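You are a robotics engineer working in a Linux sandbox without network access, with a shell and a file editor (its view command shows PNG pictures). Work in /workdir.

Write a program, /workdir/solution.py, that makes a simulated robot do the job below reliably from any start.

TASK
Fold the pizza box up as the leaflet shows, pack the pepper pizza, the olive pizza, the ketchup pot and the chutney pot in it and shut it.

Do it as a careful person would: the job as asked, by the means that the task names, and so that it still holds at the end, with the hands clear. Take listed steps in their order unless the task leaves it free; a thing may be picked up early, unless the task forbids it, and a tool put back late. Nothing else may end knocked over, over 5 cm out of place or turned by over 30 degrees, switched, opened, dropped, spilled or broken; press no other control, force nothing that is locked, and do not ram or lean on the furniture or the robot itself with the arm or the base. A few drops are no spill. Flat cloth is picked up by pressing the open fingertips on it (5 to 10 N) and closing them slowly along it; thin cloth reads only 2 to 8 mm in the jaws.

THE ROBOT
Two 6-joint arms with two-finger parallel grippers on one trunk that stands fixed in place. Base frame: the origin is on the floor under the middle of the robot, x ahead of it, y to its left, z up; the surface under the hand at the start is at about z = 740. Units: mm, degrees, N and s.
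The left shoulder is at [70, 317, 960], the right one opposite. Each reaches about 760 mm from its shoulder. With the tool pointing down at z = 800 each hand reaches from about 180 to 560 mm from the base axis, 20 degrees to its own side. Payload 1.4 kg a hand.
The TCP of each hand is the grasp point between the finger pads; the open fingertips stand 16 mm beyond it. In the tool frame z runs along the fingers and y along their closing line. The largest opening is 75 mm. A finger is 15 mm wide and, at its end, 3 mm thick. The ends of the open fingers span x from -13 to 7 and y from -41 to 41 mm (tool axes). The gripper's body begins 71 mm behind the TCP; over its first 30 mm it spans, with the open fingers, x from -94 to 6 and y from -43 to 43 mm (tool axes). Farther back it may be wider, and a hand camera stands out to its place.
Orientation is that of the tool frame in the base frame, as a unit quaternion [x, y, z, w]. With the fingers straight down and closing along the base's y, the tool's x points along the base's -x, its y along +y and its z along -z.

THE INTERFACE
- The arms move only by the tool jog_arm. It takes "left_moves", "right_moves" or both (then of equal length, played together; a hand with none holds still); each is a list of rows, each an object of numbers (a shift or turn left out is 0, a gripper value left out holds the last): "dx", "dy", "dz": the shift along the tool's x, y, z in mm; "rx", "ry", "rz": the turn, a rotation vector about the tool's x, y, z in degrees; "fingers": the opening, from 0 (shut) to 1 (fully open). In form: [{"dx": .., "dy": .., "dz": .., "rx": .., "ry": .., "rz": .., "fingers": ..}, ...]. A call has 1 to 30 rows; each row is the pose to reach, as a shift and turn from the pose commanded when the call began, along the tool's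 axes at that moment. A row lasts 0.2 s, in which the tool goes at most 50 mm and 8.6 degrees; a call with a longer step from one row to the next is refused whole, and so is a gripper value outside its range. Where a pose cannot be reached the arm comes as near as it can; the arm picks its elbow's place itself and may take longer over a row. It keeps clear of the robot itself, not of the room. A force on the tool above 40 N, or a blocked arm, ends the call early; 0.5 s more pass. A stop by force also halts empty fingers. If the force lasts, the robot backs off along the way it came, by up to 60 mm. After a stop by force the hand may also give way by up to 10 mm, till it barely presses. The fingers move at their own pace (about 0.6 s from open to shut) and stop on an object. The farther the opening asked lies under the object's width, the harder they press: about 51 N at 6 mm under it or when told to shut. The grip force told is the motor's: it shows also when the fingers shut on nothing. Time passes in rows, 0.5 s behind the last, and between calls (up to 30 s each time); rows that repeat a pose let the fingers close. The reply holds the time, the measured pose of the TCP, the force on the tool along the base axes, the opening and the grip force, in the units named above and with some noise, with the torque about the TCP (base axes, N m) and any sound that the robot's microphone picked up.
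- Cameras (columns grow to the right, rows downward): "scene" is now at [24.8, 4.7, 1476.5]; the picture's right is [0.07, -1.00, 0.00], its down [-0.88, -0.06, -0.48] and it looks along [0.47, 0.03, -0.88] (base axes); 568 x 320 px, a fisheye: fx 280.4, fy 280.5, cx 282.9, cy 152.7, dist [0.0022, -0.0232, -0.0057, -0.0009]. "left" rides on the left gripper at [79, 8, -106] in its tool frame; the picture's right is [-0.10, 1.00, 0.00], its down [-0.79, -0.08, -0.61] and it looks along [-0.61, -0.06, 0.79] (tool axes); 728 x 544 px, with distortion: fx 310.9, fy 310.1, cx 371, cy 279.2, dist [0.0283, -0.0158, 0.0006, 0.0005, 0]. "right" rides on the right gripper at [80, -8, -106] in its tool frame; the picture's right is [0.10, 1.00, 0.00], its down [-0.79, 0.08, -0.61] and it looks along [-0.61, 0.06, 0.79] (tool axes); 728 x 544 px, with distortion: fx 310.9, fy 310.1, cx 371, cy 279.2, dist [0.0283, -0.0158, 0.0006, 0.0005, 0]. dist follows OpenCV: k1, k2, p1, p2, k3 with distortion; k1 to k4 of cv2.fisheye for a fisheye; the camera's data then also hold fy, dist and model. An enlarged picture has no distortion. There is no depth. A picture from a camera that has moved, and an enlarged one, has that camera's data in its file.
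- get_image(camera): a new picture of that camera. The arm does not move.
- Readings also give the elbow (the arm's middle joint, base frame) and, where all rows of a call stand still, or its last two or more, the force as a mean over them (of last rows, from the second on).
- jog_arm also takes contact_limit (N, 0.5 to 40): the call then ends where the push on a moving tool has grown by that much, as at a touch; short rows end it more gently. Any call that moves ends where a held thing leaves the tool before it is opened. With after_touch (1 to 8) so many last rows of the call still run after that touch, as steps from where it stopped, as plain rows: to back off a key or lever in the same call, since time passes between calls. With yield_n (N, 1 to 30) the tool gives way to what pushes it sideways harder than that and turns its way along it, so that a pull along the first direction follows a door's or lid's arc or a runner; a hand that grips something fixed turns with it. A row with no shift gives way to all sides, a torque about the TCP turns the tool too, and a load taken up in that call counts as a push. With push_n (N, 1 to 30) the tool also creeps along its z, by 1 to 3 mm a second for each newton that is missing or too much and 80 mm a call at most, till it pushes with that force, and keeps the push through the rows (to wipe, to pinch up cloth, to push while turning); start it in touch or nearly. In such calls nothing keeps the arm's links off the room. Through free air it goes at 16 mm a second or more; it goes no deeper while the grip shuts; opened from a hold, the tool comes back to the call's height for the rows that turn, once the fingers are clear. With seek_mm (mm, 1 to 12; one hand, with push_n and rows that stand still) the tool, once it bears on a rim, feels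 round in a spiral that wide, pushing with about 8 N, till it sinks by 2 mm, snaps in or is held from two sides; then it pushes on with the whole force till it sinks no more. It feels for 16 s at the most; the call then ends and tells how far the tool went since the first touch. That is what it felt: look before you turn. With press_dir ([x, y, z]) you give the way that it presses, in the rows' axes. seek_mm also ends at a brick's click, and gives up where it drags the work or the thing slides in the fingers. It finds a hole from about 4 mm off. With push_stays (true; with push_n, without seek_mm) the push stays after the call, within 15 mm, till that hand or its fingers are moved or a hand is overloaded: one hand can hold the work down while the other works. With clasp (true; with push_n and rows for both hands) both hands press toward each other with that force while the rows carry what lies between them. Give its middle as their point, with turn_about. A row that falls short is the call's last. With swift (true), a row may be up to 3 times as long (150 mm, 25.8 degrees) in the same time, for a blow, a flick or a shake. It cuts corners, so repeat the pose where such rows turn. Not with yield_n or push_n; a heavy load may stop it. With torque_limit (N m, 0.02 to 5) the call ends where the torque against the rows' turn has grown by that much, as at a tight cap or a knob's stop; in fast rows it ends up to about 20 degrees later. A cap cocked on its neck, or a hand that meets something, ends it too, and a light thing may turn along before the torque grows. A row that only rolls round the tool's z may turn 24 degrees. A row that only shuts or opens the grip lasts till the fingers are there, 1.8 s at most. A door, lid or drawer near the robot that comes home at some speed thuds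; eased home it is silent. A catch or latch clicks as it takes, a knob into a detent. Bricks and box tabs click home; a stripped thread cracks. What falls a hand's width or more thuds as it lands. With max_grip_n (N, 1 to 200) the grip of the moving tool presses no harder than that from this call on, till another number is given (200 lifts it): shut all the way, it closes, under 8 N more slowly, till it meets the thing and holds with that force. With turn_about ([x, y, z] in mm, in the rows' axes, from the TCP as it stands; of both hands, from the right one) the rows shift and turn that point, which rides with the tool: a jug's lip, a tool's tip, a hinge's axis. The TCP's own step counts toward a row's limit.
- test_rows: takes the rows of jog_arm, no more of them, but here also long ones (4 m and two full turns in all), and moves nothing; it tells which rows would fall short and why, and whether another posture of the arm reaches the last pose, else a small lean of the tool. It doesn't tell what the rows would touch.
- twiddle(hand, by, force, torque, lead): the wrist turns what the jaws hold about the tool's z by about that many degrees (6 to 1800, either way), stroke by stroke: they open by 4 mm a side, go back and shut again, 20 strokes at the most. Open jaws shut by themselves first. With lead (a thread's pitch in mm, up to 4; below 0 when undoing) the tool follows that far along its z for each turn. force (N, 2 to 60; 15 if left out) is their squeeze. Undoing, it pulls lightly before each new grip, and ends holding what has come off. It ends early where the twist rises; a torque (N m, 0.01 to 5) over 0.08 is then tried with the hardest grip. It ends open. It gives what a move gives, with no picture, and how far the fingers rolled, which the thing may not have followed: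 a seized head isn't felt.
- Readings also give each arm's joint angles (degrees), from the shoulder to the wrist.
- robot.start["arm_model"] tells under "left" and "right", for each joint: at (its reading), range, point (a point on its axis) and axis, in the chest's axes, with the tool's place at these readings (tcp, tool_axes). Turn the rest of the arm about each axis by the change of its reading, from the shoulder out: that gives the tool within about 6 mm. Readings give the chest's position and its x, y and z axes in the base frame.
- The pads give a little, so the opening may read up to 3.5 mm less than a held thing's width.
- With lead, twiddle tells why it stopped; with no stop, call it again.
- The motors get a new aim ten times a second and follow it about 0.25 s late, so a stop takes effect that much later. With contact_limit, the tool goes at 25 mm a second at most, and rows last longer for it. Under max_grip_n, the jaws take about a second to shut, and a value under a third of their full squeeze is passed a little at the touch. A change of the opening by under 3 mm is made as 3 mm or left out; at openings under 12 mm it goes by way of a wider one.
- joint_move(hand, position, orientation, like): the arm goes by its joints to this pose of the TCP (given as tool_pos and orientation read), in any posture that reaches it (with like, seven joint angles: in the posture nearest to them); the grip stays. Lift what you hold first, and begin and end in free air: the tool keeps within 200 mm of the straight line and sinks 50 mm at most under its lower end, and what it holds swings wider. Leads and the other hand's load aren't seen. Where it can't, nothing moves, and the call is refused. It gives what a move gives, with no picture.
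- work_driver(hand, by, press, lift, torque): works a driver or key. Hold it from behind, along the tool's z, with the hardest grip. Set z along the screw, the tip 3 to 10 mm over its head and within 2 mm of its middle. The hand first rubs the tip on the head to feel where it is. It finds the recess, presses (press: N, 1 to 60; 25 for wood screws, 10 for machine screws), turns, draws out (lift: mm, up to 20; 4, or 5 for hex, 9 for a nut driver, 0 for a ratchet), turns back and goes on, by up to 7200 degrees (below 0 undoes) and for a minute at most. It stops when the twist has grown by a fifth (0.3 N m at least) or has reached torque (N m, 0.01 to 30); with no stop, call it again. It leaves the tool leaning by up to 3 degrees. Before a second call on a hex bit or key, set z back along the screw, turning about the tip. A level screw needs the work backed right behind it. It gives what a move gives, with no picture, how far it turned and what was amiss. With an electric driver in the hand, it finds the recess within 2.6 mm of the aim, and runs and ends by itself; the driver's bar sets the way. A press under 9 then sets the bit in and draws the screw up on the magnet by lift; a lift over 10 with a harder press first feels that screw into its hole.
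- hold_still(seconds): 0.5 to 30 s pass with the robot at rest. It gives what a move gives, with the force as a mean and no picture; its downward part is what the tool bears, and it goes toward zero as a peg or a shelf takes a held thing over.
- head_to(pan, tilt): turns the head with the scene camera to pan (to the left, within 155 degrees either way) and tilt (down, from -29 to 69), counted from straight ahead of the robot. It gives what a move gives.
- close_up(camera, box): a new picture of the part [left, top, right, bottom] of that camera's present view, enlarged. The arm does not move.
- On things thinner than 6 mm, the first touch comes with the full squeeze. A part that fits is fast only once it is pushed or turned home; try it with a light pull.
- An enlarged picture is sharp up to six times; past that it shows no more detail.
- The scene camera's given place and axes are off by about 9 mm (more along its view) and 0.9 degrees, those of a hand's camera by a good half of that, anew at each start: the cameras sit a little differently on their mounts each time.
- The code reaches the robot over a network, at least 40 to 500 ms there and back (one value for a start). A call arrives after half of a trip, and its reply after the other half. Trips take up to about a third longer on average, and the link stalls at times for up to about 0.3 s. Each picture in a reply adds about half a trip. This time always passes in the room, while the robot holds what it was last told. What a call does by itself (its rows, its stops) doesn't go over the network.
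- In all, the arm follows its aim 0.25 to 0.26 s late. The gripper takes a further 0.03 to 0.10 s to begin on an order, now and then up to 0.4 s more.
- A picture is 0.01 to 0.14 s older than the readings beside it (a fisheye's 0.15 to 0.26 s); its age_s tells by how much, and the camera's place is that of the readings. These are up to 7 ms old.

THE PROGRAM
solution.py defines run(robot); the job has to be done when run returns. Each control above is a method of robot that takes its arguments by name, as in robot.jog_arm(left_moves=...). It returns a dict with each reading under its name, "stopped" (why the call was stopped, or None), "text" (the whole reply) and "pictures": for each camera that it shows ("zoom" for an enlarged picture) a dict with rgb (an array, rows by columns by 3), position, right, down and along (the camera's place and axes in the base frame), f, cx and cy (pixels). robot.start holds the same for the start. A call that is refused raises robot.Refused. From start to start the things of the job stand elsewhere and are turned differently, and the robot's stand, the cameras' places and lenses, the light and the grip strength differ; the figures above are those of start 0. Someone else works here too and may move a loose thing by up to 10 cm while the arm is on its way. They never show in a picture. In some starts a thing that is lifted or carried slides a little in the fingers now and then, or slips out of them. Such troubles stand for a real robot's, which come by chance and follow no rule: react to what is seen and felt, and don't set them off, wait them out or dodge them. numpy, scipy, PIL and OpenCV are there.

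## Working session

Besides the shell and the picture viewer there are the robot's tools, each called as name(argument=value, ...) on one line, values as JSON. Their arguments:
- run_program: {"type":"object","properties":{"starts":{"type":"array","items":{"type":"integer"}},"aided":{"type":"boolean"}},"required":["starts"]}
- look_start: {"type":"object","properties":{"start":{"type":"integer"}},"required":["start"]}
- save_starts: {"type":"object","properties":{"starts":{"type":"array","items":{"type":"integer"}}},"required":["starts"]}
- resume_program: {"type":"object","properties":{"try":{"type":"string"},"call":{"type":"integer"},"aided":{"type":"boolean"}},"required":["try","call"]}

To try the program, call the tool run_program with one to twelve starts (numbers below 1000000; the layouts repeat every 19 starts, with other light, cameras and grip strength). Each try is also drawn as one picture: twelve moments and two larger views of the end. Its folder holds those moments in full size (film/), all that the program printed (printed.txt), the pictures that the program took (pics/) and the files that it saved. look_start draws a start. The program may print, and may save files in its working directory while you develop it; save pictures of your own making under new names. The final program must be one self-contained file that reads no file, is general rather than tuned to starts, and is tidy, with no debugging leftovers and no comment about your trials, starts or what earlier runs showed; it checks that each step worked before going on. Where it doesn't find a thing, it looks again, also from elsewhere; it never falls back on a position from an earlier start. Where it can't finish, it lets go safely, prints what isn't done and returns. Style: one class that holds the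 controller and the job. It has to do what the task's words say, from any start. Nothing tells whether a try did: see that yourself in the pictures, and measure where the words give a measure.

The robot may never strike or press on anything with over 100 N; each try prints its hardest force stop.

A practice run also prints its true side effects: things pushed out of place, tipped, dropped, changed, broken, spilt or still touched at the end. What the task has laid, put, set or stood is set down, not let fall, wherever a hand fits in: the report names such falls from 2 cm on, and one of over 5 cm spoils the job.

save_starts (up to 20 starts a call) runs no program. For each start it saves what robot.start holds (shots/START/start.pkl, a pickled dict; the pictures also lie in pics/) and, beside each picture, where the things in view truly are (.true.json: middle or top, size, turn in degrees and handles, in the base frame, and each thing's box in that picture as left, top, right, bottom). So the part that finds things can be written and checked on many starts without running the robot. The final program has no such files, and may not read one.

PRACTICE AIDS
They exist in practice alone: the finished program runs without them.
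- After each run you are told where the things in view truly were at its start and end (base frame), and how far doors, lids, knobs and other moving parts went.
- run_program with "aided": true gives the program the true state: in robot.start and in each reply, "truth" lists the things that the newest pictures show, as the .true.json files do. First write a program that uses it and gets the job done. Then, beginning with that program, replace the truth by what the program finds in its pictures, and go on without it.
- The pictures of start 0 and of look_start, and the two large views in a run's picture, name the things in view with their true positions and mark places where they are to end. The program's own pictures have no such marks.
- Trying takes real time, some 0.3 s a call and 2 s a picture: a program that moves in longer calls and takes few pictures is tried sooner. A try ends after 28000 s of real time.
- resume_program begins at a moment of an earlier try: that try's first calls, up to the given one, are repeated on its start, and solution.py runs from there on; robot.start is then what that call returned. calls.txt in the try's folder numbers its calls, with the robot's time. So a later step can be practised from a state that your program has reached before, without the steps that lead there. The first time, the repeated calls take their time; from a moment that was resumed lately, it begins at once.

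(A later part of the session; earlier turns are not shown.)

View /workdir/tmp/a.png

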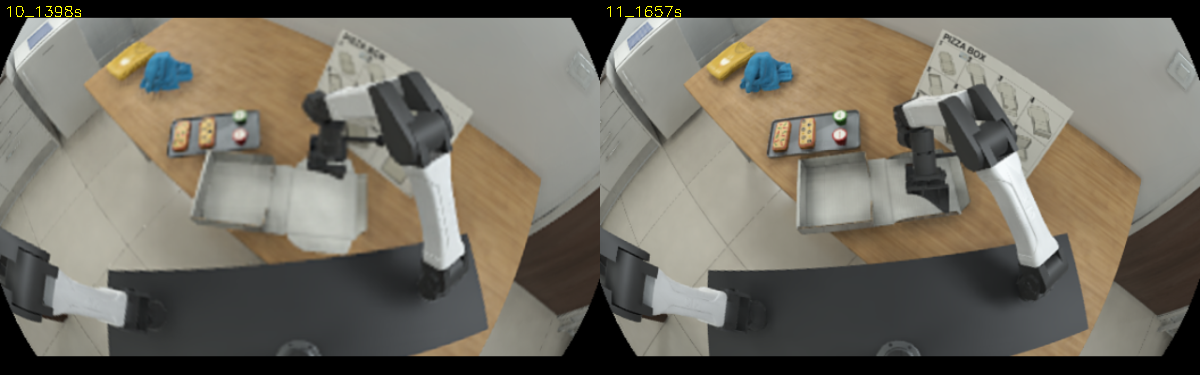

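```bash
cd /workdir; tmp/g 066_start12 0 9999 | awk '/pack the pepper/{n=1} n' | grep -v -e things -e 'out of reach' -e UNSETT | sed -E 's/ w 0.0 g [0-9.]+//; s/\(the readings are from after the stop\)//' | cut -c1-140 | grep -v -E ' (grasp|set|sight|rim|slid) ' | head -80
```

```text
749 packing pack the pepper pizza inf 9.16 [337 -95.9 118.3] [508 106 9.2] box [517 -95.9 133.3]
749 slide pack the pepper pizza 0.0 8 l{'spot': [101.9, -55.0, 30.9], 'side': 'right'} box [517 -95.9 133.3]
764 tray pack the pepper pizza 0.07 l{'spot': [-45.0, 148.0, 7.3]} box [341 -95 119.3]
779 plan pack the pepper pizza 1.89 l{'spot': [1.8, 0.0, 10.9], 'lean': -30} box [341 -95 119.3]
800 LOOKED pack the pepper pizza RBE=84 RFE=90 RS=90 RW=98 LBE=83 LS=90 FW=90 WT=81 LW=100 F=63 LFE=90 IW=98 box[342 -94 119]
800 plan pack the olive pizza 0.32 l{'spot': [-0.8, 0.0, 10.8], 'lean': -10} box [341 -95 119.3]
817 LOOKED pack the olive pizza RBE=84 RFE=90 RS=90 RW=98 LBE=83 LS=90 FW=90 WT=81 LW=100 F=63 LFE=90 IW=98 box[342 -94 119]
817 plan pack the ketchup pot 0.35 l{'spot': [0.1, 0.0, 16.8], 'lean': -10} box [341 -95 119.3]
844 LOOKED pack the ketchup pot RBE=84 RFE=90 RS=90 RW=98 LBE=83 LS=90 FW=90 WT=81 LW=100 F=63 LFE=90 IW=98 box[342 -94 119]
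844 plan pack the chutney pot 0.06 l{'spot': [-1.7, 1.0, 17.0], 'lean': 0} box [341 -95 119.3]
871 LOOKED pack the chutney pot RBE=84 RFE=90 RS=90 RW=98 LBE=83 LS=90 FW=90 WT=81 LW=100 F=63 LFE=90 IW=98 box[342 -94 119]
871 tray put the tray back 0.07 l{'spot': [-45.0, 148.0, 7.3]} box [341 -95 119.3]
887 LOOKED put the tray back RBE=84 RFE=90 RS=90 RW=98 LBE=83 LS=90 FW=90 WT=81 LW=100 F=63 LFE=90 IW=98 box[342 -94 119]
887 place raise the back wall inf 3.32 [401 65 171.8] box [341 -95 119.3]
887 slide raise the back wall 0.0 8 l{'spot': [101.9, -55.0, 30.9], 'side': 'right'} box [341 -95 119.3]
905 plan raise the back wall 0.4 r{'x': 0, 'lean': -12, 'flip': 1, 'back': 34} l{'spot': [0.0, -93.2, 20.0], 'lean': 0, 'flip': -1} box [402
916 wall held l [0.2 -93.4 18.9] F [-1.2 0 -0.3] w 8.8 g 51.9 box[404 64 172]
919 STOPPED  3 (right hand): the arm was blocked (forearm on something outside)
919 KEY jog_arm the right forearm leant on something, up to 14 N 
932 LOOKED raise the back wall RBE=84 RFE=90 RS=90 RW=98 LBE=83 LS=90 FW=90 WT=83 LW=100 F=63 LFE=90 IW=96 box[404 64 172]
932 plan raise the back wall 0.4 r{'x': 0, 'lean': -12, 'flip': 1, 'back': 34} l{'spot': [0.0, -93.2, 20.0], 'lean': 0, 'flip': -1} box [402
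941 wall held l [-2.1 -93.2 18.8] F [7.8 -1.5 1.4] w 8.6 g 52.3 box[405 63 172]
945 KEY jog_arm the right forearm leant on something, up to 4 N 
946 KEY jog_arm the right forearm leant on something, up to 5 N 
947 KEY jog_arm the right forearm leant on something, up to 6 N 
948 KEY jog_arm the right forearm leant on something, up to 5 N 
949 KEY jog_arm the right forearm leant on something, up to 4 N 
955 table r [-0.5 339.1 -0.6] F [1.8 9.6 17.8] box[405 63 172]
956 corner r [0.7 336.4 -0.4] F [1.3 24.2 22.6] F=69 box[405 58 172]
957 4 r [-0.9 332.8 4.8] F [0.4 6.8 -4.8] F=71 box[406 61 172]
958 16 r [-5.1 326.6 33 ] F [-0.9 5.5 -4.2] L=5 F=66 box[408 65 173]
959 40 r [-7.4 298 87.5] F [0.3 12.7 0.9] L=28 WT=86 IW=94 box[409 72 173]
960 STOPPED  10 (right hand): the force on the tool passed its limit at 44 N 
973 LOOKED raise the back wall RBE=84 RFE=90 RS=90 L=10 RW=98 LBE=83 LS=90 FW=89 WT=91 LW=100 F=63 LFE=90 IW=88 box[415 119 174]
973 plan pack the olive pizza 1.12 l{'spot': [2.0, -0.0, 11.0], 'lean': 0} box [412.7 118.4 174.3]
994 MISS thing olive pizza
994 LOOKED pack the olive pizza RBE=84 RFE=90 RS=90 L=10 RW=98 LBE=83 LS=90 FW=89 WT=91 LW=100 F=63 LFE=90 IW=88 box[415 119 174]
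994 place raise the back wall inf 2.23 [392.7 58.4 174.3] box [412.7 118.4 174.3]
994 slide raise the back wall 0.0 8 l{'spot': [101.8, -55.0, 30.9], 'side': 'right'} box [412.7 118.4 174.3]
1010 MISS thing olive pizza
1010 plan raise the back wall 0.42 r{'x': 0, 'lean': -12, 'flip': 1, 'back': 34} l{'spot': [0.0, -93.2, 20.0], 'lean': 0, 'flip': -1} box [3
1018 wall held l [-1.3 -92.9 18.8] F [8.2 -2.6 2.4] w 8.8 g 52.0 box[396 59 174]
1022 KEY jog_arm the right forearm leant on something, up to 6 N 
1026 table r [0.1 340.2 -0.8] F [4.2 10.9 19.2] box[396 59 174]
1027 corner r [1.8 337 -0.8] F [4.6 25.1 24 ] box[396 51 174]
1028 4 r [3.2 322 10.3] F [0.2 2.6 -4.1] L=13 F=65 box[396 51 174]
1029 16 r [-2 315.3 41 ] F [-4.3 2.7 -4.8] L=19 box[397 51 175]
1030 40 r [-3.4 282.4 96.8] F [0.1 1.8 -3.4] L=33 F=63 box[397 51 175]
1031 60 r [-0.9 222.8 129.3] F [-6.2 3 -1.2] L=48 box[398 51 175]
1032 75 r [2.3 179.3 112.2] F [-0.3 2.6 3 ] BW=11 L=66 box[398 51 175]
1033 low r [2.7 162.9 26.5] F [3.2 5.2 5.2] BW=5 L=64 box[398 52 175]
1036 crease r [0.6 150.8 1.5] F [1.8 5 4.8] L=62 box[398 53 175]
1038 pushed r [0.5 145.4 4.2] F [3.1 12.5 0.9] BW=10 WT=93 box[399 55 175]
1039 wall 16 r [0.9 142.1 19.4] F [-3.2 6.2 -6.9] BW=27 L=41 box[398 54 175]
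1040 wall 35 r [0.4 132.8 36.3] F [1.4 4.4 -7.2] BW=52 RBE=87 L=31 LBE=87 box[398 51 175]
1041 wall 54 r [0.8 122.7 45.2] F [0.4 3.3 -7.2] BW=71 box[397 48 175]
1042 wall 90 r [0.7 103 51.1] F [2.9 17.3 9 ] BW=91 RBE=95 LBE=95 box[397 49 175]
1045 off r [-4 198 39] F [-3.6 -0.8 -4.8] BW=46 RBE=86 LBE=86 IW=86 box[398 52 176]
1049 LOOKED raise the back wall BW=46 RBE=86 RFE=90 RS=90 L=32 RW=98 LBE=86 LS=90 FW=89 WT=93 LW=100 F=63 LFE=90 IW=86 box[398 52 176]
1049 plan shut the lid 1.08 l{'x': 0, 'lean': -20, 'flip': 1, 'back': -18} r{'spot': [0.0, 107.0, 0.0], 'lean': 0, 'flip': 1} box [396.1 51.
1055 behind l [-0.2 184.8 182.8] F [-8 7.4 1.9] w 72.6 g 0.0 box[398 52 176]
1056 120 l [-3.5 40.3 179.1] F [-5.9 3.8 -0.4] w 72.6 g 0.5 BW=73 L=46 box[398 52 176]
1057 145 l [-2.3 -22 138.5] F [-3.6 2.2 1.1] w 72.6 g 0.5 L=56 box[398 52 176]
1058 160 l [-5 -20.4 114.1] F [6.3 -5.1 9.9] w 75.0 g 12.8 L=70 F=53 box[400 47 175]
1070 hold r [3.3 109.7 -4.1] F [-3.1 -0.3 20 ] BW=84 RBE=89 LBE=89 box[400 46 175]
1072 STOPPED  10 (left hand): the force on the tool passed its limit at 44 N 
1082 LOOKED shut the lid BW=62 RBE=88 RFE=90 RS=90 L=45 RW=98 LBE=88 LS=90 FW=89 WT=93 LW=100 F=59 LFE=90 IW=86 box[402 66 175]
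1082 plan shut the lid 0.84 l{'x': 0, 'lean': -10, 'flip': 1, 'back': -18} r{'spot': [0.0, 107.0, 0.0], 'lean': 0, 'flip': 1} box [400 65.3 
1090 behind l [3.2 98.1 192.2] F [-3.8 3.3 1.3] w 75.0 g 0.1 BW=48 L=39 box[402 66 175]
1091 120 l [1.4 38.9 182.1] F [-8 2.7 0.1] w 75.0 g 0.1 box[402 66 175]
1092 145 l [2.5 -23.4 141.4] F [-6.4 2 0.3] w 75.0 g 0.1 box[402 66 175]
1093 160 l [0.2 -34.9 108.8] F [3.9 -1.5 0.3] w 75.0 g 0.0 box[402 66 175]
1107 hold r [2.4 109.5 -4.4] F [-2.5 -0.7 22.3] BW=61 L=44 box[402 80 176]
1109 half l [-3.9 0 97.4] F [-2.8 0.8 1.8] w 75.0 g 0.1 box[402 80 176]
1110 in l [-7.6 26.8 105 ] F [-1.9 1.2 0.9] w 75.0 g 0.0 box[402 80 176]
1112 down l [-6.1 19 87.4] F [1.1 -0.1 3.5] w 75.0 g 0.1 box[402 80 176]
1113 eased l [-2.7 -17.1 71.5] F [3.7 -0.6 -1 ] w 75.0 g 0.0 box[402 80 176]
1115 rolled l [-1.4 -14.2 73.6] F [7.3 -3.9 1.1] w 75.0 g 0.0 box[402 80 176]
1116 home l [3 -22.2 54.6] F [3.9 -2.1 1.9] w 75.0 g 0.0 box[402 80 176]
1117 let go l [-0.9 -19 124.3] F [-1.1 -0.3 -3.2] w 75.0 g 0.1 F=64 box[402 80 176]
```

```bash
cd /workdir; cp -r src src_ctx11; wc -l src/*; cat src/a_head.py src/b_arm.py
```

```text
   167 src/a_head.py
   327 src/b_arm.py
    98 src/c1_pictures.py
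   147 src/c2_survey.py
   143 src/c3_calibrate.py
    72 src/c4_box.py
    88 src/d_plan.py
   153 src/e_fold.py
    99 src/f_straddle.py
   116 src/g_slide.py
   203 src/h_pack.py
   162 src/i_shut.py
   227 src/j_job.py
    43 src/x_dev.py
  2045 total
"""Folds a pizza box from its flat blank, packs two pizzas and two pots into it and shuts it.

Lengths are mm and angles degrees. The box frame has its origin on the table under the middle of the
base, x toward the box's right side, y toward its lid and z up.
"""
import itertools
import re

import cv2
import numpy as np
from scipy.ndimage import grey_erosion, map_coordinates
from scipy.optimize import least_squares
from scipy.spatial.transform import Rotation

HANDS = ('left', 'right')
OTHER = {'left': 'right', 'right': 'left'}
TABLE = 740.0
X, Y, Z = np.eye(3)

# The arms: six joints each, the left one mirrored.
MIRROR = {'left': -1, 'right': 1}
JOINT_MIN = np.array([-148.0, -88, 24, -88, 2, -118])
JOINT_MAX = np.array([173.0, 118, 175, 88, 178, 118])
STIFFNESS = np.array([300.0, 380, 300, 13, 14, 11])  # N m / rad
UPPER_ARM, FOREARM, WRIST, ELBOW_BEND = 264.0, 252.3, 73.8, 13.77
WRIST_TO_TCP = np.array([44.0, 0, 166.5])
OPEN, TIP = 75.0, 16.0
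PARKED = np.array([-75.0, 0, 95, 85, 90, 0])
PLATFORM = np.array([[-120.0, -395, 797], [167, 395, 885]])
# Balls that fill a finger (x, y beyond its pad, z, radius) and the rest of the hand (x, y, z, radius).
FINGER_BALLS = np.array([[0, 3, 0, 4], [-18, 3, 0, 4], [-2, 7, -19, 8], [-36, 7, -19, 8], [-8, 14, -44, 14],
                         [-40, 14, -44, 14], [-72, 14, -44, 14], [-15, 16, -66, 20], [-72, 16, -66, 20.0]])
HAND_BALLS = np.array([[-44, 0, -88, 45], [-44, 0, -125, 38], [-44, 0, -166, 42], [82, 0, -115, 26],
                       [42, 0, -125, 16], [5, 0, -130, 16.0]])
LINK_RADII = np.array([36.0, 40, 42, 38, 38, 40, 48, 52, 45, 45])


def mirrored(outline):
    return [(-x, y) for x, y in outline[::-1]]


def symmetric(half):
    return half + mirrored(half)


# The blank. Each panel: its parent, a point on its crease, the axis it folds about, its outline.
PANELS = {
    'base': (None, None, None, symmetric([(101.6, -96.6), (101.6, 96.6)])),
    'front wall': ('base', (0, -96.6), -X, symmetric([(102.4, -146.6), (102.4, -96.6)])),
    'wall top': ('front wall', (0, -146.6), -X, symmetric([(98, -153.3), (98, -146.6)])),
    'inner wall': ('wall top', (0, -153.3), -X, symmetric(
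        [(37.6, -199.3), (40.7, -202.6), (71.2, -202.6), (73.7, -199.3), (94.9, -199.3), (97.7, -153.3)])),
    'back wall': ('base', (0, 96.6), X, symmetric([(101.5, 96.6), (101.5, 146.7)])),
    'lid': ('back wall', (0, 146.7), X, symmetric([(97.1, 146.7), (97.1, 329.5)])),
    'flap': ('lid', (0, 329.5), X, symmetric([(92, 329.5), (80.3, 371.4)])),
}
SIDES = {'right': 1, 'left': -1}
for _side, _sign in SIDES.items():
    _flip = list if _sign > 0 else mirrored
    PANELS.update({
        f'{_side} side': ('base', (_sign * 101.6, 0), -_sign * Y, _flip(
            [(101.6, -93.1), (151.5, -93.1), (151.5, 93.1), (101.6, 93.1)])),
        f'{_side} front ear': (f'{_side} side', (0, -93.1), -X, _flip(
            [(104.8, -93.1), (104.8, -151.8), (138.3, -151.8), (148.8, -133), (148.8, -93.1)])),
        f'{_side} back ear': (f'{_side} side', (0, 93.1), X, _flip(
            [(105, 93.1), (149.2, 93.1), (149.2, 130), (139.3, 149.5), (105, 149.5)])),
        f'{_side} wing': ('lid', (_sign * 97.1, 0), -_sign * Y, _flip(
            [(97.1, 153), (104.8, 154.2), (112.9, 159.3), (122, 168.8), (131.2, 182), (139.3, 198.3),
             (139.3, 306), (97.1, 322.8)])),
    })
SLOT = [(37.2, -92), (74.5, -92), (74.5, -87), (37.2, -87)]
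CARD = 3.0
# How far each kind of panel is overbent, and the angle at which it then has to rest.
BENDS = {'side': (150, 85), 'wall': (172, 85), 'flap': (116, 56), 'wing': (166, 94)}
# The steepest tilt of a hand that stands on the card.
TILT = 38.0
# What goes into the box, and where; the tray that it comes on.
PLACES = {'pepper pizza': (-24, 42), 'olive pizza': (-24, -30), 'ketchup pot': (59, 42), 'chutney pot': (59, -30)}
SIZES = {'pizza': (114, 52, 22), 'pot': (46, 46, 32), 'tray': (150, 300, 14)}
FLOOR = 4.0
LEANS = range(-30, 31, 10)
# The room that the folded box takes with its lid laid back.
OPEN_BOX = np.array([[-104.0, -99, 0], [104, 360, 53]])
# What has to lie on the table.
BORNE = np.array([[-50, -50, 0], [50, -50, 0], [-50, 100, 0], [50, 100, 0], [0, 300, 0.0]])


def vec(*values):
    return np.array(values, float)


def unit(v):
    return v / (np.linalg.norm(v, axis=-1, keepdims=True) + 1e-12)


def turn(vector):
    """Rotation matrices of rotation vectors in degrees."""
    v = np.radians(np.asarray(vector, float))
    return Rotation.from_rotvec(v.reshape(-1, 3)).as_matrix().reshape(v.shape + (3,))


def turn_vector(matrix):
    return np.degrees(Rotation.from_matrix(matrix.reshape(-1, 3, 3)).as_rotvec()).reshape(matrix.shape[:-1])


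def about(axis, angle):
    """Rotation matrices about the axis number 0, 1 or 2."""
    a = np.radians(angle)
    m = np.zeros(np.shape(a) + (3, 3))
    i, j = (axis + 1) % 3, (axis + 2) % 3
    m[..., axis, axis] = 1
    m[..., i, i] = m[..., j, j] = np.cos(a)
    m[..., j, i] = np.sin(a)
    m[..., i, j] = -m[..., j, i]
    return m


def apply(matrix, v):
    return (matrix @ np.asarray(v, float)[..., None])[..., 0]


def cos_sin(angle):
    return np.cos(np.radians(angle)), np.sin(np.radians(angle))


def inside(outline, points):
    a = np.asarray(outline, float)
    b = np.roll(a, -1, 0)
    x, y = points[..., :1], points[..., 1:2]
    crossing = a[:, 0] + (y - a[:, 1]) * (b[:, 0] - a[:, 0]) / (b[:, 1] - a[:, 1] + 1e-12)
    return (((a[:, 1] > y) != (b[:, 1] > y)) & (x < crossing)).sum(-1) % 2 == 1


def box_distance(points, low, high):
    """Signed distance from an upright box."""
    d = np.maximum(low - points, points - high)
    return np.linalg.norm(np.maximum(d, 0), axis=-1) + np.minimum(d.max(-1), 0)


class Trouble(Exception):
    """A step did not work out."""


class PizzaBoxJob:
    """The controller of both arms and the job."""

    def __init__(self, robot):
        self.robot = robot
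        self.reading = robot.start
        self.aim = {hand: self.read_pose(hand) for hand in HANDS}
        self.heard = ''
        self.adrift = {hand: True for hand in HANDS}
        self.opening = {hand: OPEN for hand in HANDS}
        self.offsets = {camera: np.zeros(6) for camera in HANDS + ('scene',)}
        self.trim = {hand: np.zeros(6) for hand in HANDS}
        self.mounts = {camera: np.zeros(6) for camera in HANDS + ('scene',)}
        self.random = np.random.default_rng(0)
        self.palette = {}
        self.overview = self.table = self.box = None
        self.angles = {name: 0.0 for name in PANELS if name != 'base'}
        self.doubts = {name: 0.0 for name in self.angles}
        self.locked, self.home, self.undone = False, None, ['find the blank']
        self.obstacles = {}
        self.things = {}
        self.rim = self.rim_points()
        self.outlines = [np.vstack([np.linspace(a, b, 1 + int(np.linalg.norm(a - b) / 40), endpoint=False) for a, b in zip(outline, np.roll(outline, -1, 0))])
                         for outline in (np.array(panel[3]) for panel in PANELS.values())]

    # ---------------------------------------------------------------- kinematics

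    @staticmethod
    def chain(hand, q):
        """The TCP, the tool's axes, and the shoulder, elbow, wrist and roll joints at the joint angles q."""
        s = MIRROR[hand]
        frame = about(2, s * q[..., 0])
        joints = [vec(60, -300 * s, 960) + 20 * frame[..., 0]]
        pitches = np.cumsum(q[..., 1:4], -1) - [0, ELBOW_BEND, 0]
        for i, length in enumerate((UPPER_ARM, FOREARM, WRIST)):
            link = frame @ about(1, pitches[..., i])
            joints.append(joints[-1] + length * link[..., 2])
        axes = link @ about(0, s * (q[..., 4] - 90)) @ about(2, s * q[..., 5])
        return joints[-1] + axes @ WRIST_TO_TCP, axes, joints

    @staticmethod
    def solve(hand, position, axes):
        """The joint angles for a pose of the TCP; out of reach, the arm is stretched toward it."""
        s = MIRROR[hand]
        w = position - axes @ WRIST_TO_TCP - vec(60, -300 * s, 960)
        swing = np.degrees(np.arctan2(w[..., 1], w[..., 0]))
        m = about(2, -swing) @ axes
        pitch = np.degrees(np.arctan2(m[..., 0, 2], m[..., 2, 2])) % 360
        yaw = np.degrees(np.arcsin(np.clip(-m[..., 1, 2], -1, 1)))
        n = about(0, -yaw) @ about(1, -pitch) @ m
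        roll = np.degrees(np.arctan2(n[..., 1, 0], n[..., 0, 0]))
        c, sn = cos_sin(pitch)
        r, z = np.hypot(w[..., 0], w[..., 1]) - 20 - WRIST * sn, w[..., 2] - WRIST * c
        bend = np.arccos(np.clip((r * r + z * z - UPPER_ARM ** 2 - FOREARM ** 2) / (2 * UPPER_ARM * FOREARM), -1, 1))
        shoulder = np.degrees(np.arctan2(r, z) - np.arctan2(FOREARM * np.sin(bend), UPPER_ARM + FOREARM * np.cos(bend)))
        elbow = np.degrees(bend) + ELBOW_BEND
        return np.stack([s * swing, shoulder, elbow, pitch - shoulder - elbow, 90 + s * yaw, s * roll], -1)

    def joint_margin(self, hand, q):
        q = q - self.offsets[hand]
        return np.minimum(q - JOINT_MIN, JOINT_MAX - q).min(-1)

    def read_pose(self, hand):
        return vec(*self.reading[hand + '_tool_pos']), Rotation.from_quat(self.reading[hand + '_orientation']).as_matrix()

    def joints(self, hand):
        """The true joint angles, by the readings and the calibration."""
        return self.solve(hand, *self.read_pose(hand)) + self.offsets[hand]

    def aimed_joints(self, hand):
        return self.solve(hand, *self.aim[hand]) + self.offsets[hand] - self.trim[hand]

    def pose(self, hand):
        return self.chain(hand, self.joints(hand))[:2]

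    def force(self, hand):
        return vec(*self.reading[hand + '_contact_force'])

    def spring(self, hand, q, point, force):
        """How far the soft joints must be aimed past q for a point of the tool to push with this force."""
        position, axes, _ = self.chain(hand, q + np.vstack([np.zeros(6), 0.01 * np.eye(6)]))
        moved = position + axes @ point
        torque = (moved[1:] - moved[0]) @ force / np.radians(0.01) / 1000
        return np.clip(np.degrees(torque / STIFFNESS), -9.5, 9.5)

    # ---------------------------------------------------------------- motion

    def call(self, control, **arguments):
        reply = getattr(self.robot, control)(**arguments)
        if 'left_tool_pos' in reply:
            self.reading = reply
        self.heard += str(reply.get('heard', ''))
        return reply

    def play(self, paths, **options):
        """Plays rows of true joint angles and opening (7 numbers each), for one hand or for both together.
        Gives why it ended early, or None, and the number of rows that are done."""
        count = max(len(path) for path in paths.values())
        for first in range(0, count, 30):
            moves, ends = {}, {}
            for hand, path in paths.items():
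                rows = np.asarray(path)[np.minimum(np.arange(first, min(first + 30, count)), len(path) - 1)]
                position, axes, _ = self.chain(hand, rows[:, :6] - self.offsets[hand] + self.trim[hand])
                origin, frame = self.aim[hand]
                values = np.c_[(position - origin) @ frame, turn_vector(frame.T @ axes), np.clip(rows[:, 6] / OPEN, 0, 1)]
                moves[hand + '_moves'] = [dict(zip(('dx', 'dy', 'dz', 'rx', 'ry', 'rz', 'fingers'), row))
                                          for row in values.tolist()]
                ends[hand] = (position[-1], axes[-1]), rows[-1, 6]
                self.adrift[hand] |= np.diff(np.r_[self.opening[hand], rows[:, 6]]).max() > 0.5
            reply = self.call('jog_arm', **moves, **options)
            short = [f'{key}: {reply[key]}' for key in reply if 'hand out of reach' in key]
            stopped = reply['stopped'] or ''.join(short)
            for hand, (aim, opening) in ends.items():
                self.aim[hand] = self.read_pose(hand) if stopped else aim
                self.opening[hand] = opening
                self.adrift[hand] |= bool(short)
            if stopped:
                row = re.search(r'row (\d+)', stopped)
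                return stopped, first + (int(row[1]) if row else 0)
        return None, count

    def anchor(self, hand):
        """Makes sure of the commanded pose, from which the rows count: letting go of a thing shifts it."""
        if not self.adrift[hand]:
            return
        position, axes = self.read_pose(hand)
        try:
            self.call('joint_move', hand=hand, position=position.tolist(), like=self.reading[hand + '_joint angles'],
                      orientation=Rotation.from_matrix(axes).as_quat().tolist())
            self.adrift[hand], self.aim[hand] = False, (position, axes)
        except self.robot.Refused:
            pass

    def rows_through(self, hand, waypoints, step=45.0, spin=8.0):
        """Rows from the present aim through the waypoints, straight in the joints between them."""
        rows = [np.r_[self.aimed_joints(hand), self.opening[hand]]]
        for waypoint in waypoints:
            for count in itertools.count(1):
                part = np.linspace(rows[-1], waypoint, count + 1)
                position, axes, _ = self.chain(hand, part[:, :6])
                turns = np.linalg.norm(turn_vector(axes[:-1].transpose(0, 2, 1) @ axes[1:]), axis=1)
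                if np.linalg.norm(np.diff(position, axis=0), axis=1).max() <= step and turns.max() <= spin:
                    break
            rows += list(part[1:])
        return rows[1:]

    def waypoint(self, hand, place, axes, opening=None, finger=0, force=(0, 0, 0)):
        """Joint angles and opening that put a fingertip (-1, 1, or 0 for between them) at a place, pushing."""
        opening = self.opening[hand] if opening is None else opening
        point = vec(0, finger * opening / 2, TIP)
        q = self.solve(hand, place - axes @ point, axes)
        return np.r_[q + self.spring(hand, q, point, vec(*force)), opening]

    def fingertip(self, hand, finger=0):
        position, axes = self.pose(hand)
        return position + axes @ vec(0, finger * self.reading[hand + '_grip_width'] / 2, TIP)

    def move(self, waypoints, step=12.0, rest=0, holding=False, **options):
        """Moves each hand through its waypoints; a stop by force is trouble. Tells whether a hold has lasted."""
        paths = {hand: self.rows_through(hand, points, step) for hand, points in waypoints.items()}
        paths = {hand: path + path[-1:] * rest for hand, path in paths.items()}
        for _ in range(5):
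            stopped, done = self.play(paths, **options)
            if not stopped or holding and 'left the tool' in stopped:
                return not stopped
            if 'left the tool' not in stopped and 'out of reach' not in stopped:
                break
            paths = {hand: self.rows_through(hand, path[done:] or path[-1:]) for hand, path in paths.items()}
        raise Trouble(f'the arm was stopped: {stopped}')

    def bear_down(self, hand, row, finger, force):
        """Trims the aim till the fingertip presses down with this force."""
        for _ in range(3):
            lacking = force - self.force(hand)[2]
            if abs(lacking) < 3.5:
                break
            self.trim[hand] = self.trim[hand] + self.spring(hand, row[:6], vec(0, finger * row[6] / 2, TIP), -np.clip(lacking, -10, 10) * Z)
            self.move({hand: [row]})

    def settle(self, hand, goal, step=20.0):
        """Goes to a waypoint in free air and trims the aim till the joints have got there."""
        self.anchor(hand)
        self.move({hand: [goal]}, step)
        for _ in range(6):
            lacking = goal[:6] - self.joints(hand)
            self.trace(hand, lacking, self.chain(hand, goal[:6])[0] - self.pose(hand)[0])
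            if np.linalg.norm(self.chain(hand, goal[:6])[0] - self.pose(hand)[0]) < 1.5 and abs(lacking).max() < 1.2:
                break
            self.trim[hand] = np.clip(self.trim[hand] + 0.8 * lacking, -3, 3)
            self.move({hand: [goal]})

    # ---------------------------------------------------------------- keeping clear

    @staticmethod
    def hand_balls(opening):
        fingers = FINGER_BALLS + [0, opening / 2, 0, 0]
        return np.vstack([fingers, fingers * [1, -1, 1, 1], HAND_BALLS])

    def arm_balls(self, hand, q, opening):
        """Middles and radii of balls that fill the hand and the arm."""
        position, axes, (shoulder, elbow, wrist, roll) = self.chain(hand, q)
        balls = self.hand_balls(opening)
        across = unit(np.cross(wrist - elbow, elbow - shoulder))
        knee = elbow + 58 * np.cross(across, wrist - elbow) / FOREARM + 14 * (wrist - elbow) / FOREARM
        links = [roll + 62 * np.cross(across, roll - wrist) / WRIST, (wrist + roll) / 2, wrist, 0.75 * wrist + 0.25 * knee,
                 (wrist + knee) / 2, 0.25 * wrist + 0.75 * knee, knee, elbow, (2 * elbow + shoulder) / 3, (elbow + 2 * shoulder) / 3]
        middles = position[..., None, :] + balls[:, :3] @ np.swapaxes(axes, -1, -2)
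        return np.concatenate([middles, np.stack(links, -2)], -2), np.r_[balls[:, 3], LINK_RADII]

    def room_distance(self, points):
        """Distance from the platform, the leaflet and whatever else stands on the table."""
        distance = box_distance(points, *PLATFORM)
        for origin, yaw, low, high, lean in self.obstacles.values():
            local = (points - origin) @ about(2, yaw)
            d = box_distance(local, low, high)
            if lean:
                c, s = cos_sin(lean)
                d = np.maximum(d, local[..., 2] * s - (local[..., 1] - low[1]) * c)
            distance = np.minimum(distance, d)
        return distance

    def things_distance(self, points, skip=(), things=None):
        """Distance from the tray, the pizzas and the pots."""
        distance = np.full(points.shape[:-1], 1e3)
        for name, pose in (things or self.things).items():
            if name not in skip:
                size = vec(*SIZES[name.split()[-1]])
                origin, frame = self.box_frame(pose)
                local = (points - origin) @ frame
                if name.endswith('pot'):
                    local[..., 0], local[..., 1] = np.hypot(local[..., 0], local[..., 1]), 0
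                distance = np.minimum(distance, box_distance(local, size * [-0.5, -0.5, 0], size * [0.5, 0.5, 1] + FLOOR * Z * (name != 'tray')))
        return distance

    def card_distance(self, points, angles, skip=()):
        """Distance of points in the box frame from the box's panels."""
        distance = np.full(points.shape[:-1], 1e3)
        for name, (axes, shift) in self.panel_frames(angles).items():
            if name not in skip:
                outline = np.array(PANELS[name][3])
                low, high = np.r_[outline.min(0), 0], np.r_[outline.max(0), CARD]
                distance = np.minimum(distance, box_distance((points - shift) @ axes, low, high))
        return distance

    @staticmethod
    def gap(first, second):
        """The least distance between two sets of balls."""
        a, ra, b, rb = (np.float32(part) for part in (*first, *second))
        squares = (a * a).sum(-1)[..., :, None] + (b * b).sum(-1)[..., None, :] - 2 * a @ np.swapaxes(b, -1, -2)
        return (np.sqrt(np.maximum(squares, 0)) - ra[:, None] - rb).min((-1, -2))

    def clearance(self, hand, q, opening):
        """How far the arm stays from everything at these joint angles, beyond what the other arm needs."""
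        middles, radii = self.arm_balls(hand, q, opening)
        other = self.arm_balls(OTHER[hand], self.joints(OTHER[hand]), self.opening[OTHER[hand]])
        distance = np.minimum(self.room_distance(middles), np.minimum(self.things_distance(middles), middles[..., 2] - TABLE) - 12)
        if self.box is None:
            distance = np.minimum(distance, middles[..., 2] - TABLE - 100)
        else:
            distance = np.minimum(distance, self.card_distance(self.in_box(middles), self.angles) - 12)
        return np.minimum((distance - radii).min(-1), self.gap((middles, radii), other) - 25)

    def route(self, hand, goal, opening):
        """Waypoints through free air to the goal's joint angles."""
        ends = np.array([self.aimed_joints(hand), goal])
        width = max(opening, self.opening[hand])
        at_ends = self.clearance(hand, ends, width)
        places = self.chain(hand, ends)[0]
        even = np.linspace(0, 1, 10)[1:]
        shares = np.array([even ** 1.7, even, even, 1 - (1 - even) ** 1.7])[..., None]

        def shortfalls(vias):
            corners = np.concatenate([np.tile(ends[0], (len(vias), 1, 1)), vias, np.tile(goal, (len(vias), 1, 1))], 1)
            steps = np.diff(corners, axis=1)
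            q = corners[:, :-1, None] + steps[:, :, None] * shares
            away = np.linalg.norm(self.chain(hand, q)[0][..., None, :] - places, axis=-1)
            wanted = np.minimum((at_ends - 3 + 0.2 * away).min(-1), 30)
            return np.maximum(wanted - self.clearance(hand, q, width), 0), np.linalg.norm(steps, axis=-1)

        best = ends[0] + (goal - ends[0]) * vec(0.2, 0.5, 0.8)[:, None]
        if shortfalls(best[None])[0].max() == 0:
            return [goal]
        for number in range(24):
            noise = self.random.normal(size=(30, 3, 6)) + self.random.normal(size=(30, 1, 6))
            vias = best + noise * [8, 10, 12, 14, 10, 10] * self.random.uniform(0.1, 1.3, (30, 1, 1))
            vias[0], vias[1:8, :, 1] = best, vias[1:8, :, 1] - (15 if number == 0 else 0)
            vias = np.clip(vias, JOINT_MIN + self.offsets[hand] + 4, JOINT_MAX + self.offsets[hand] - 4)
            lacking, lengths = shortfalls(vias)
            worst = lacking.max((1, 2))
            chosen = np.argmin(30 * worst + (lacking.mean(2) * lengths).sum(1) + lengths.sum(1))
            best = vias[chosen]
            if worst[chosen] < number / 4:
                break
        if worst[chosen] > 20:
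            raise Trouble(f'no free way for the {hand} arm')
        return list(best) + [goal]

    def travel(self, hand, goal, rest=0):
        """Goes through free air to a waypoint."""
        self.trim[hand] = np.zeros(6)
        self.anchor(hand)
        self.move({hand: [np.r_[q, goal[6]] for q in self.route(hand, goal[:6], goal[6])]}, 45, rest)

    def park(self, *hands):
        for hand in hands:
            if abs(self.aimed_joints(hand) - PARKED).max() > 8:
                self.travel(hand, np.r_[PARKED, OPEN])

    # ---------------------------------------------------------------- the box's shape

    def box_frame(self, box=None):
        """The origin and axes of a pose on the table: x, y, turn and, where a hand has seen it so, height."""
        box = self.box if box is None else box
        return np.concatenate([box[..., :2], TABLE + box[..., 3:].sum(-1, keepdims=True)], -1), about(2, box[..., 2])

    def in_box(self, points):
        origin, axes = self.box_frame()
        return (points - origin) @ axes

    def in_room(self, points):
        origin, axes = self.box_frame()
        return origin + np.asarray(points, float) @ axes.T

    @staticmethod
    def panel_frames(angles):
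        """For each panel, the turn and shift that take it from the flat blank to its folded place."""
        shape = np.shape(angles['lid'])
        frames = {'base': (np.tile(np.eye(3), shape + (1, 1)), np.zeros(shape + (3,)))}
        for name, (parent, crease, axis, _) in PANELS.items():
            if parent:
                axes, shift = frames[parent]
                pivot, fold = vec(*crease, CARD / 2), about(abs(axis).argmax(), axis.sum() * angles[name])
                frames[name] = axes @ fold, shift + apply(axes, pivot - fold @ pivot)
        return frames

    @staticmethod
    def rim_points(spacing=5.0):
        """Points along the cut edges of the flat blank: their panels, places and outward directions."""
        numbers, places, outward = [], [], []
        loops = [(name, panel[3], 1) for name, panel in PANELS.items()] + [('base', SLOT, -1), ('base', mirrored(SLOT), -1)]
        for name, outline, sign in loops:
            for a, b in zip(np.array(outline), np.roll(outline, -1, 0)):
                count = max(1, int(np.linalg.norm(b - a) / spacing))
                points = a + (b - a) * (np.arange(count)[:, None] + 0.5) / count
                normal = sign * unit(b - a)[::-1] * [1, -1]
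                joined = np.any([inside(panel[3], points + 0.7 * normal) for other, panel in PANELS.items() if other != name], 0)
                for point in points[~joined]:
                    numbers.append(list(PANELS).index(name))
                    places.append(np.r_[point, CARD / 2])
                    outward.append(np.r_[normal, 0])
        return np.array(numbers), np.array(places), np.array(outward)
```

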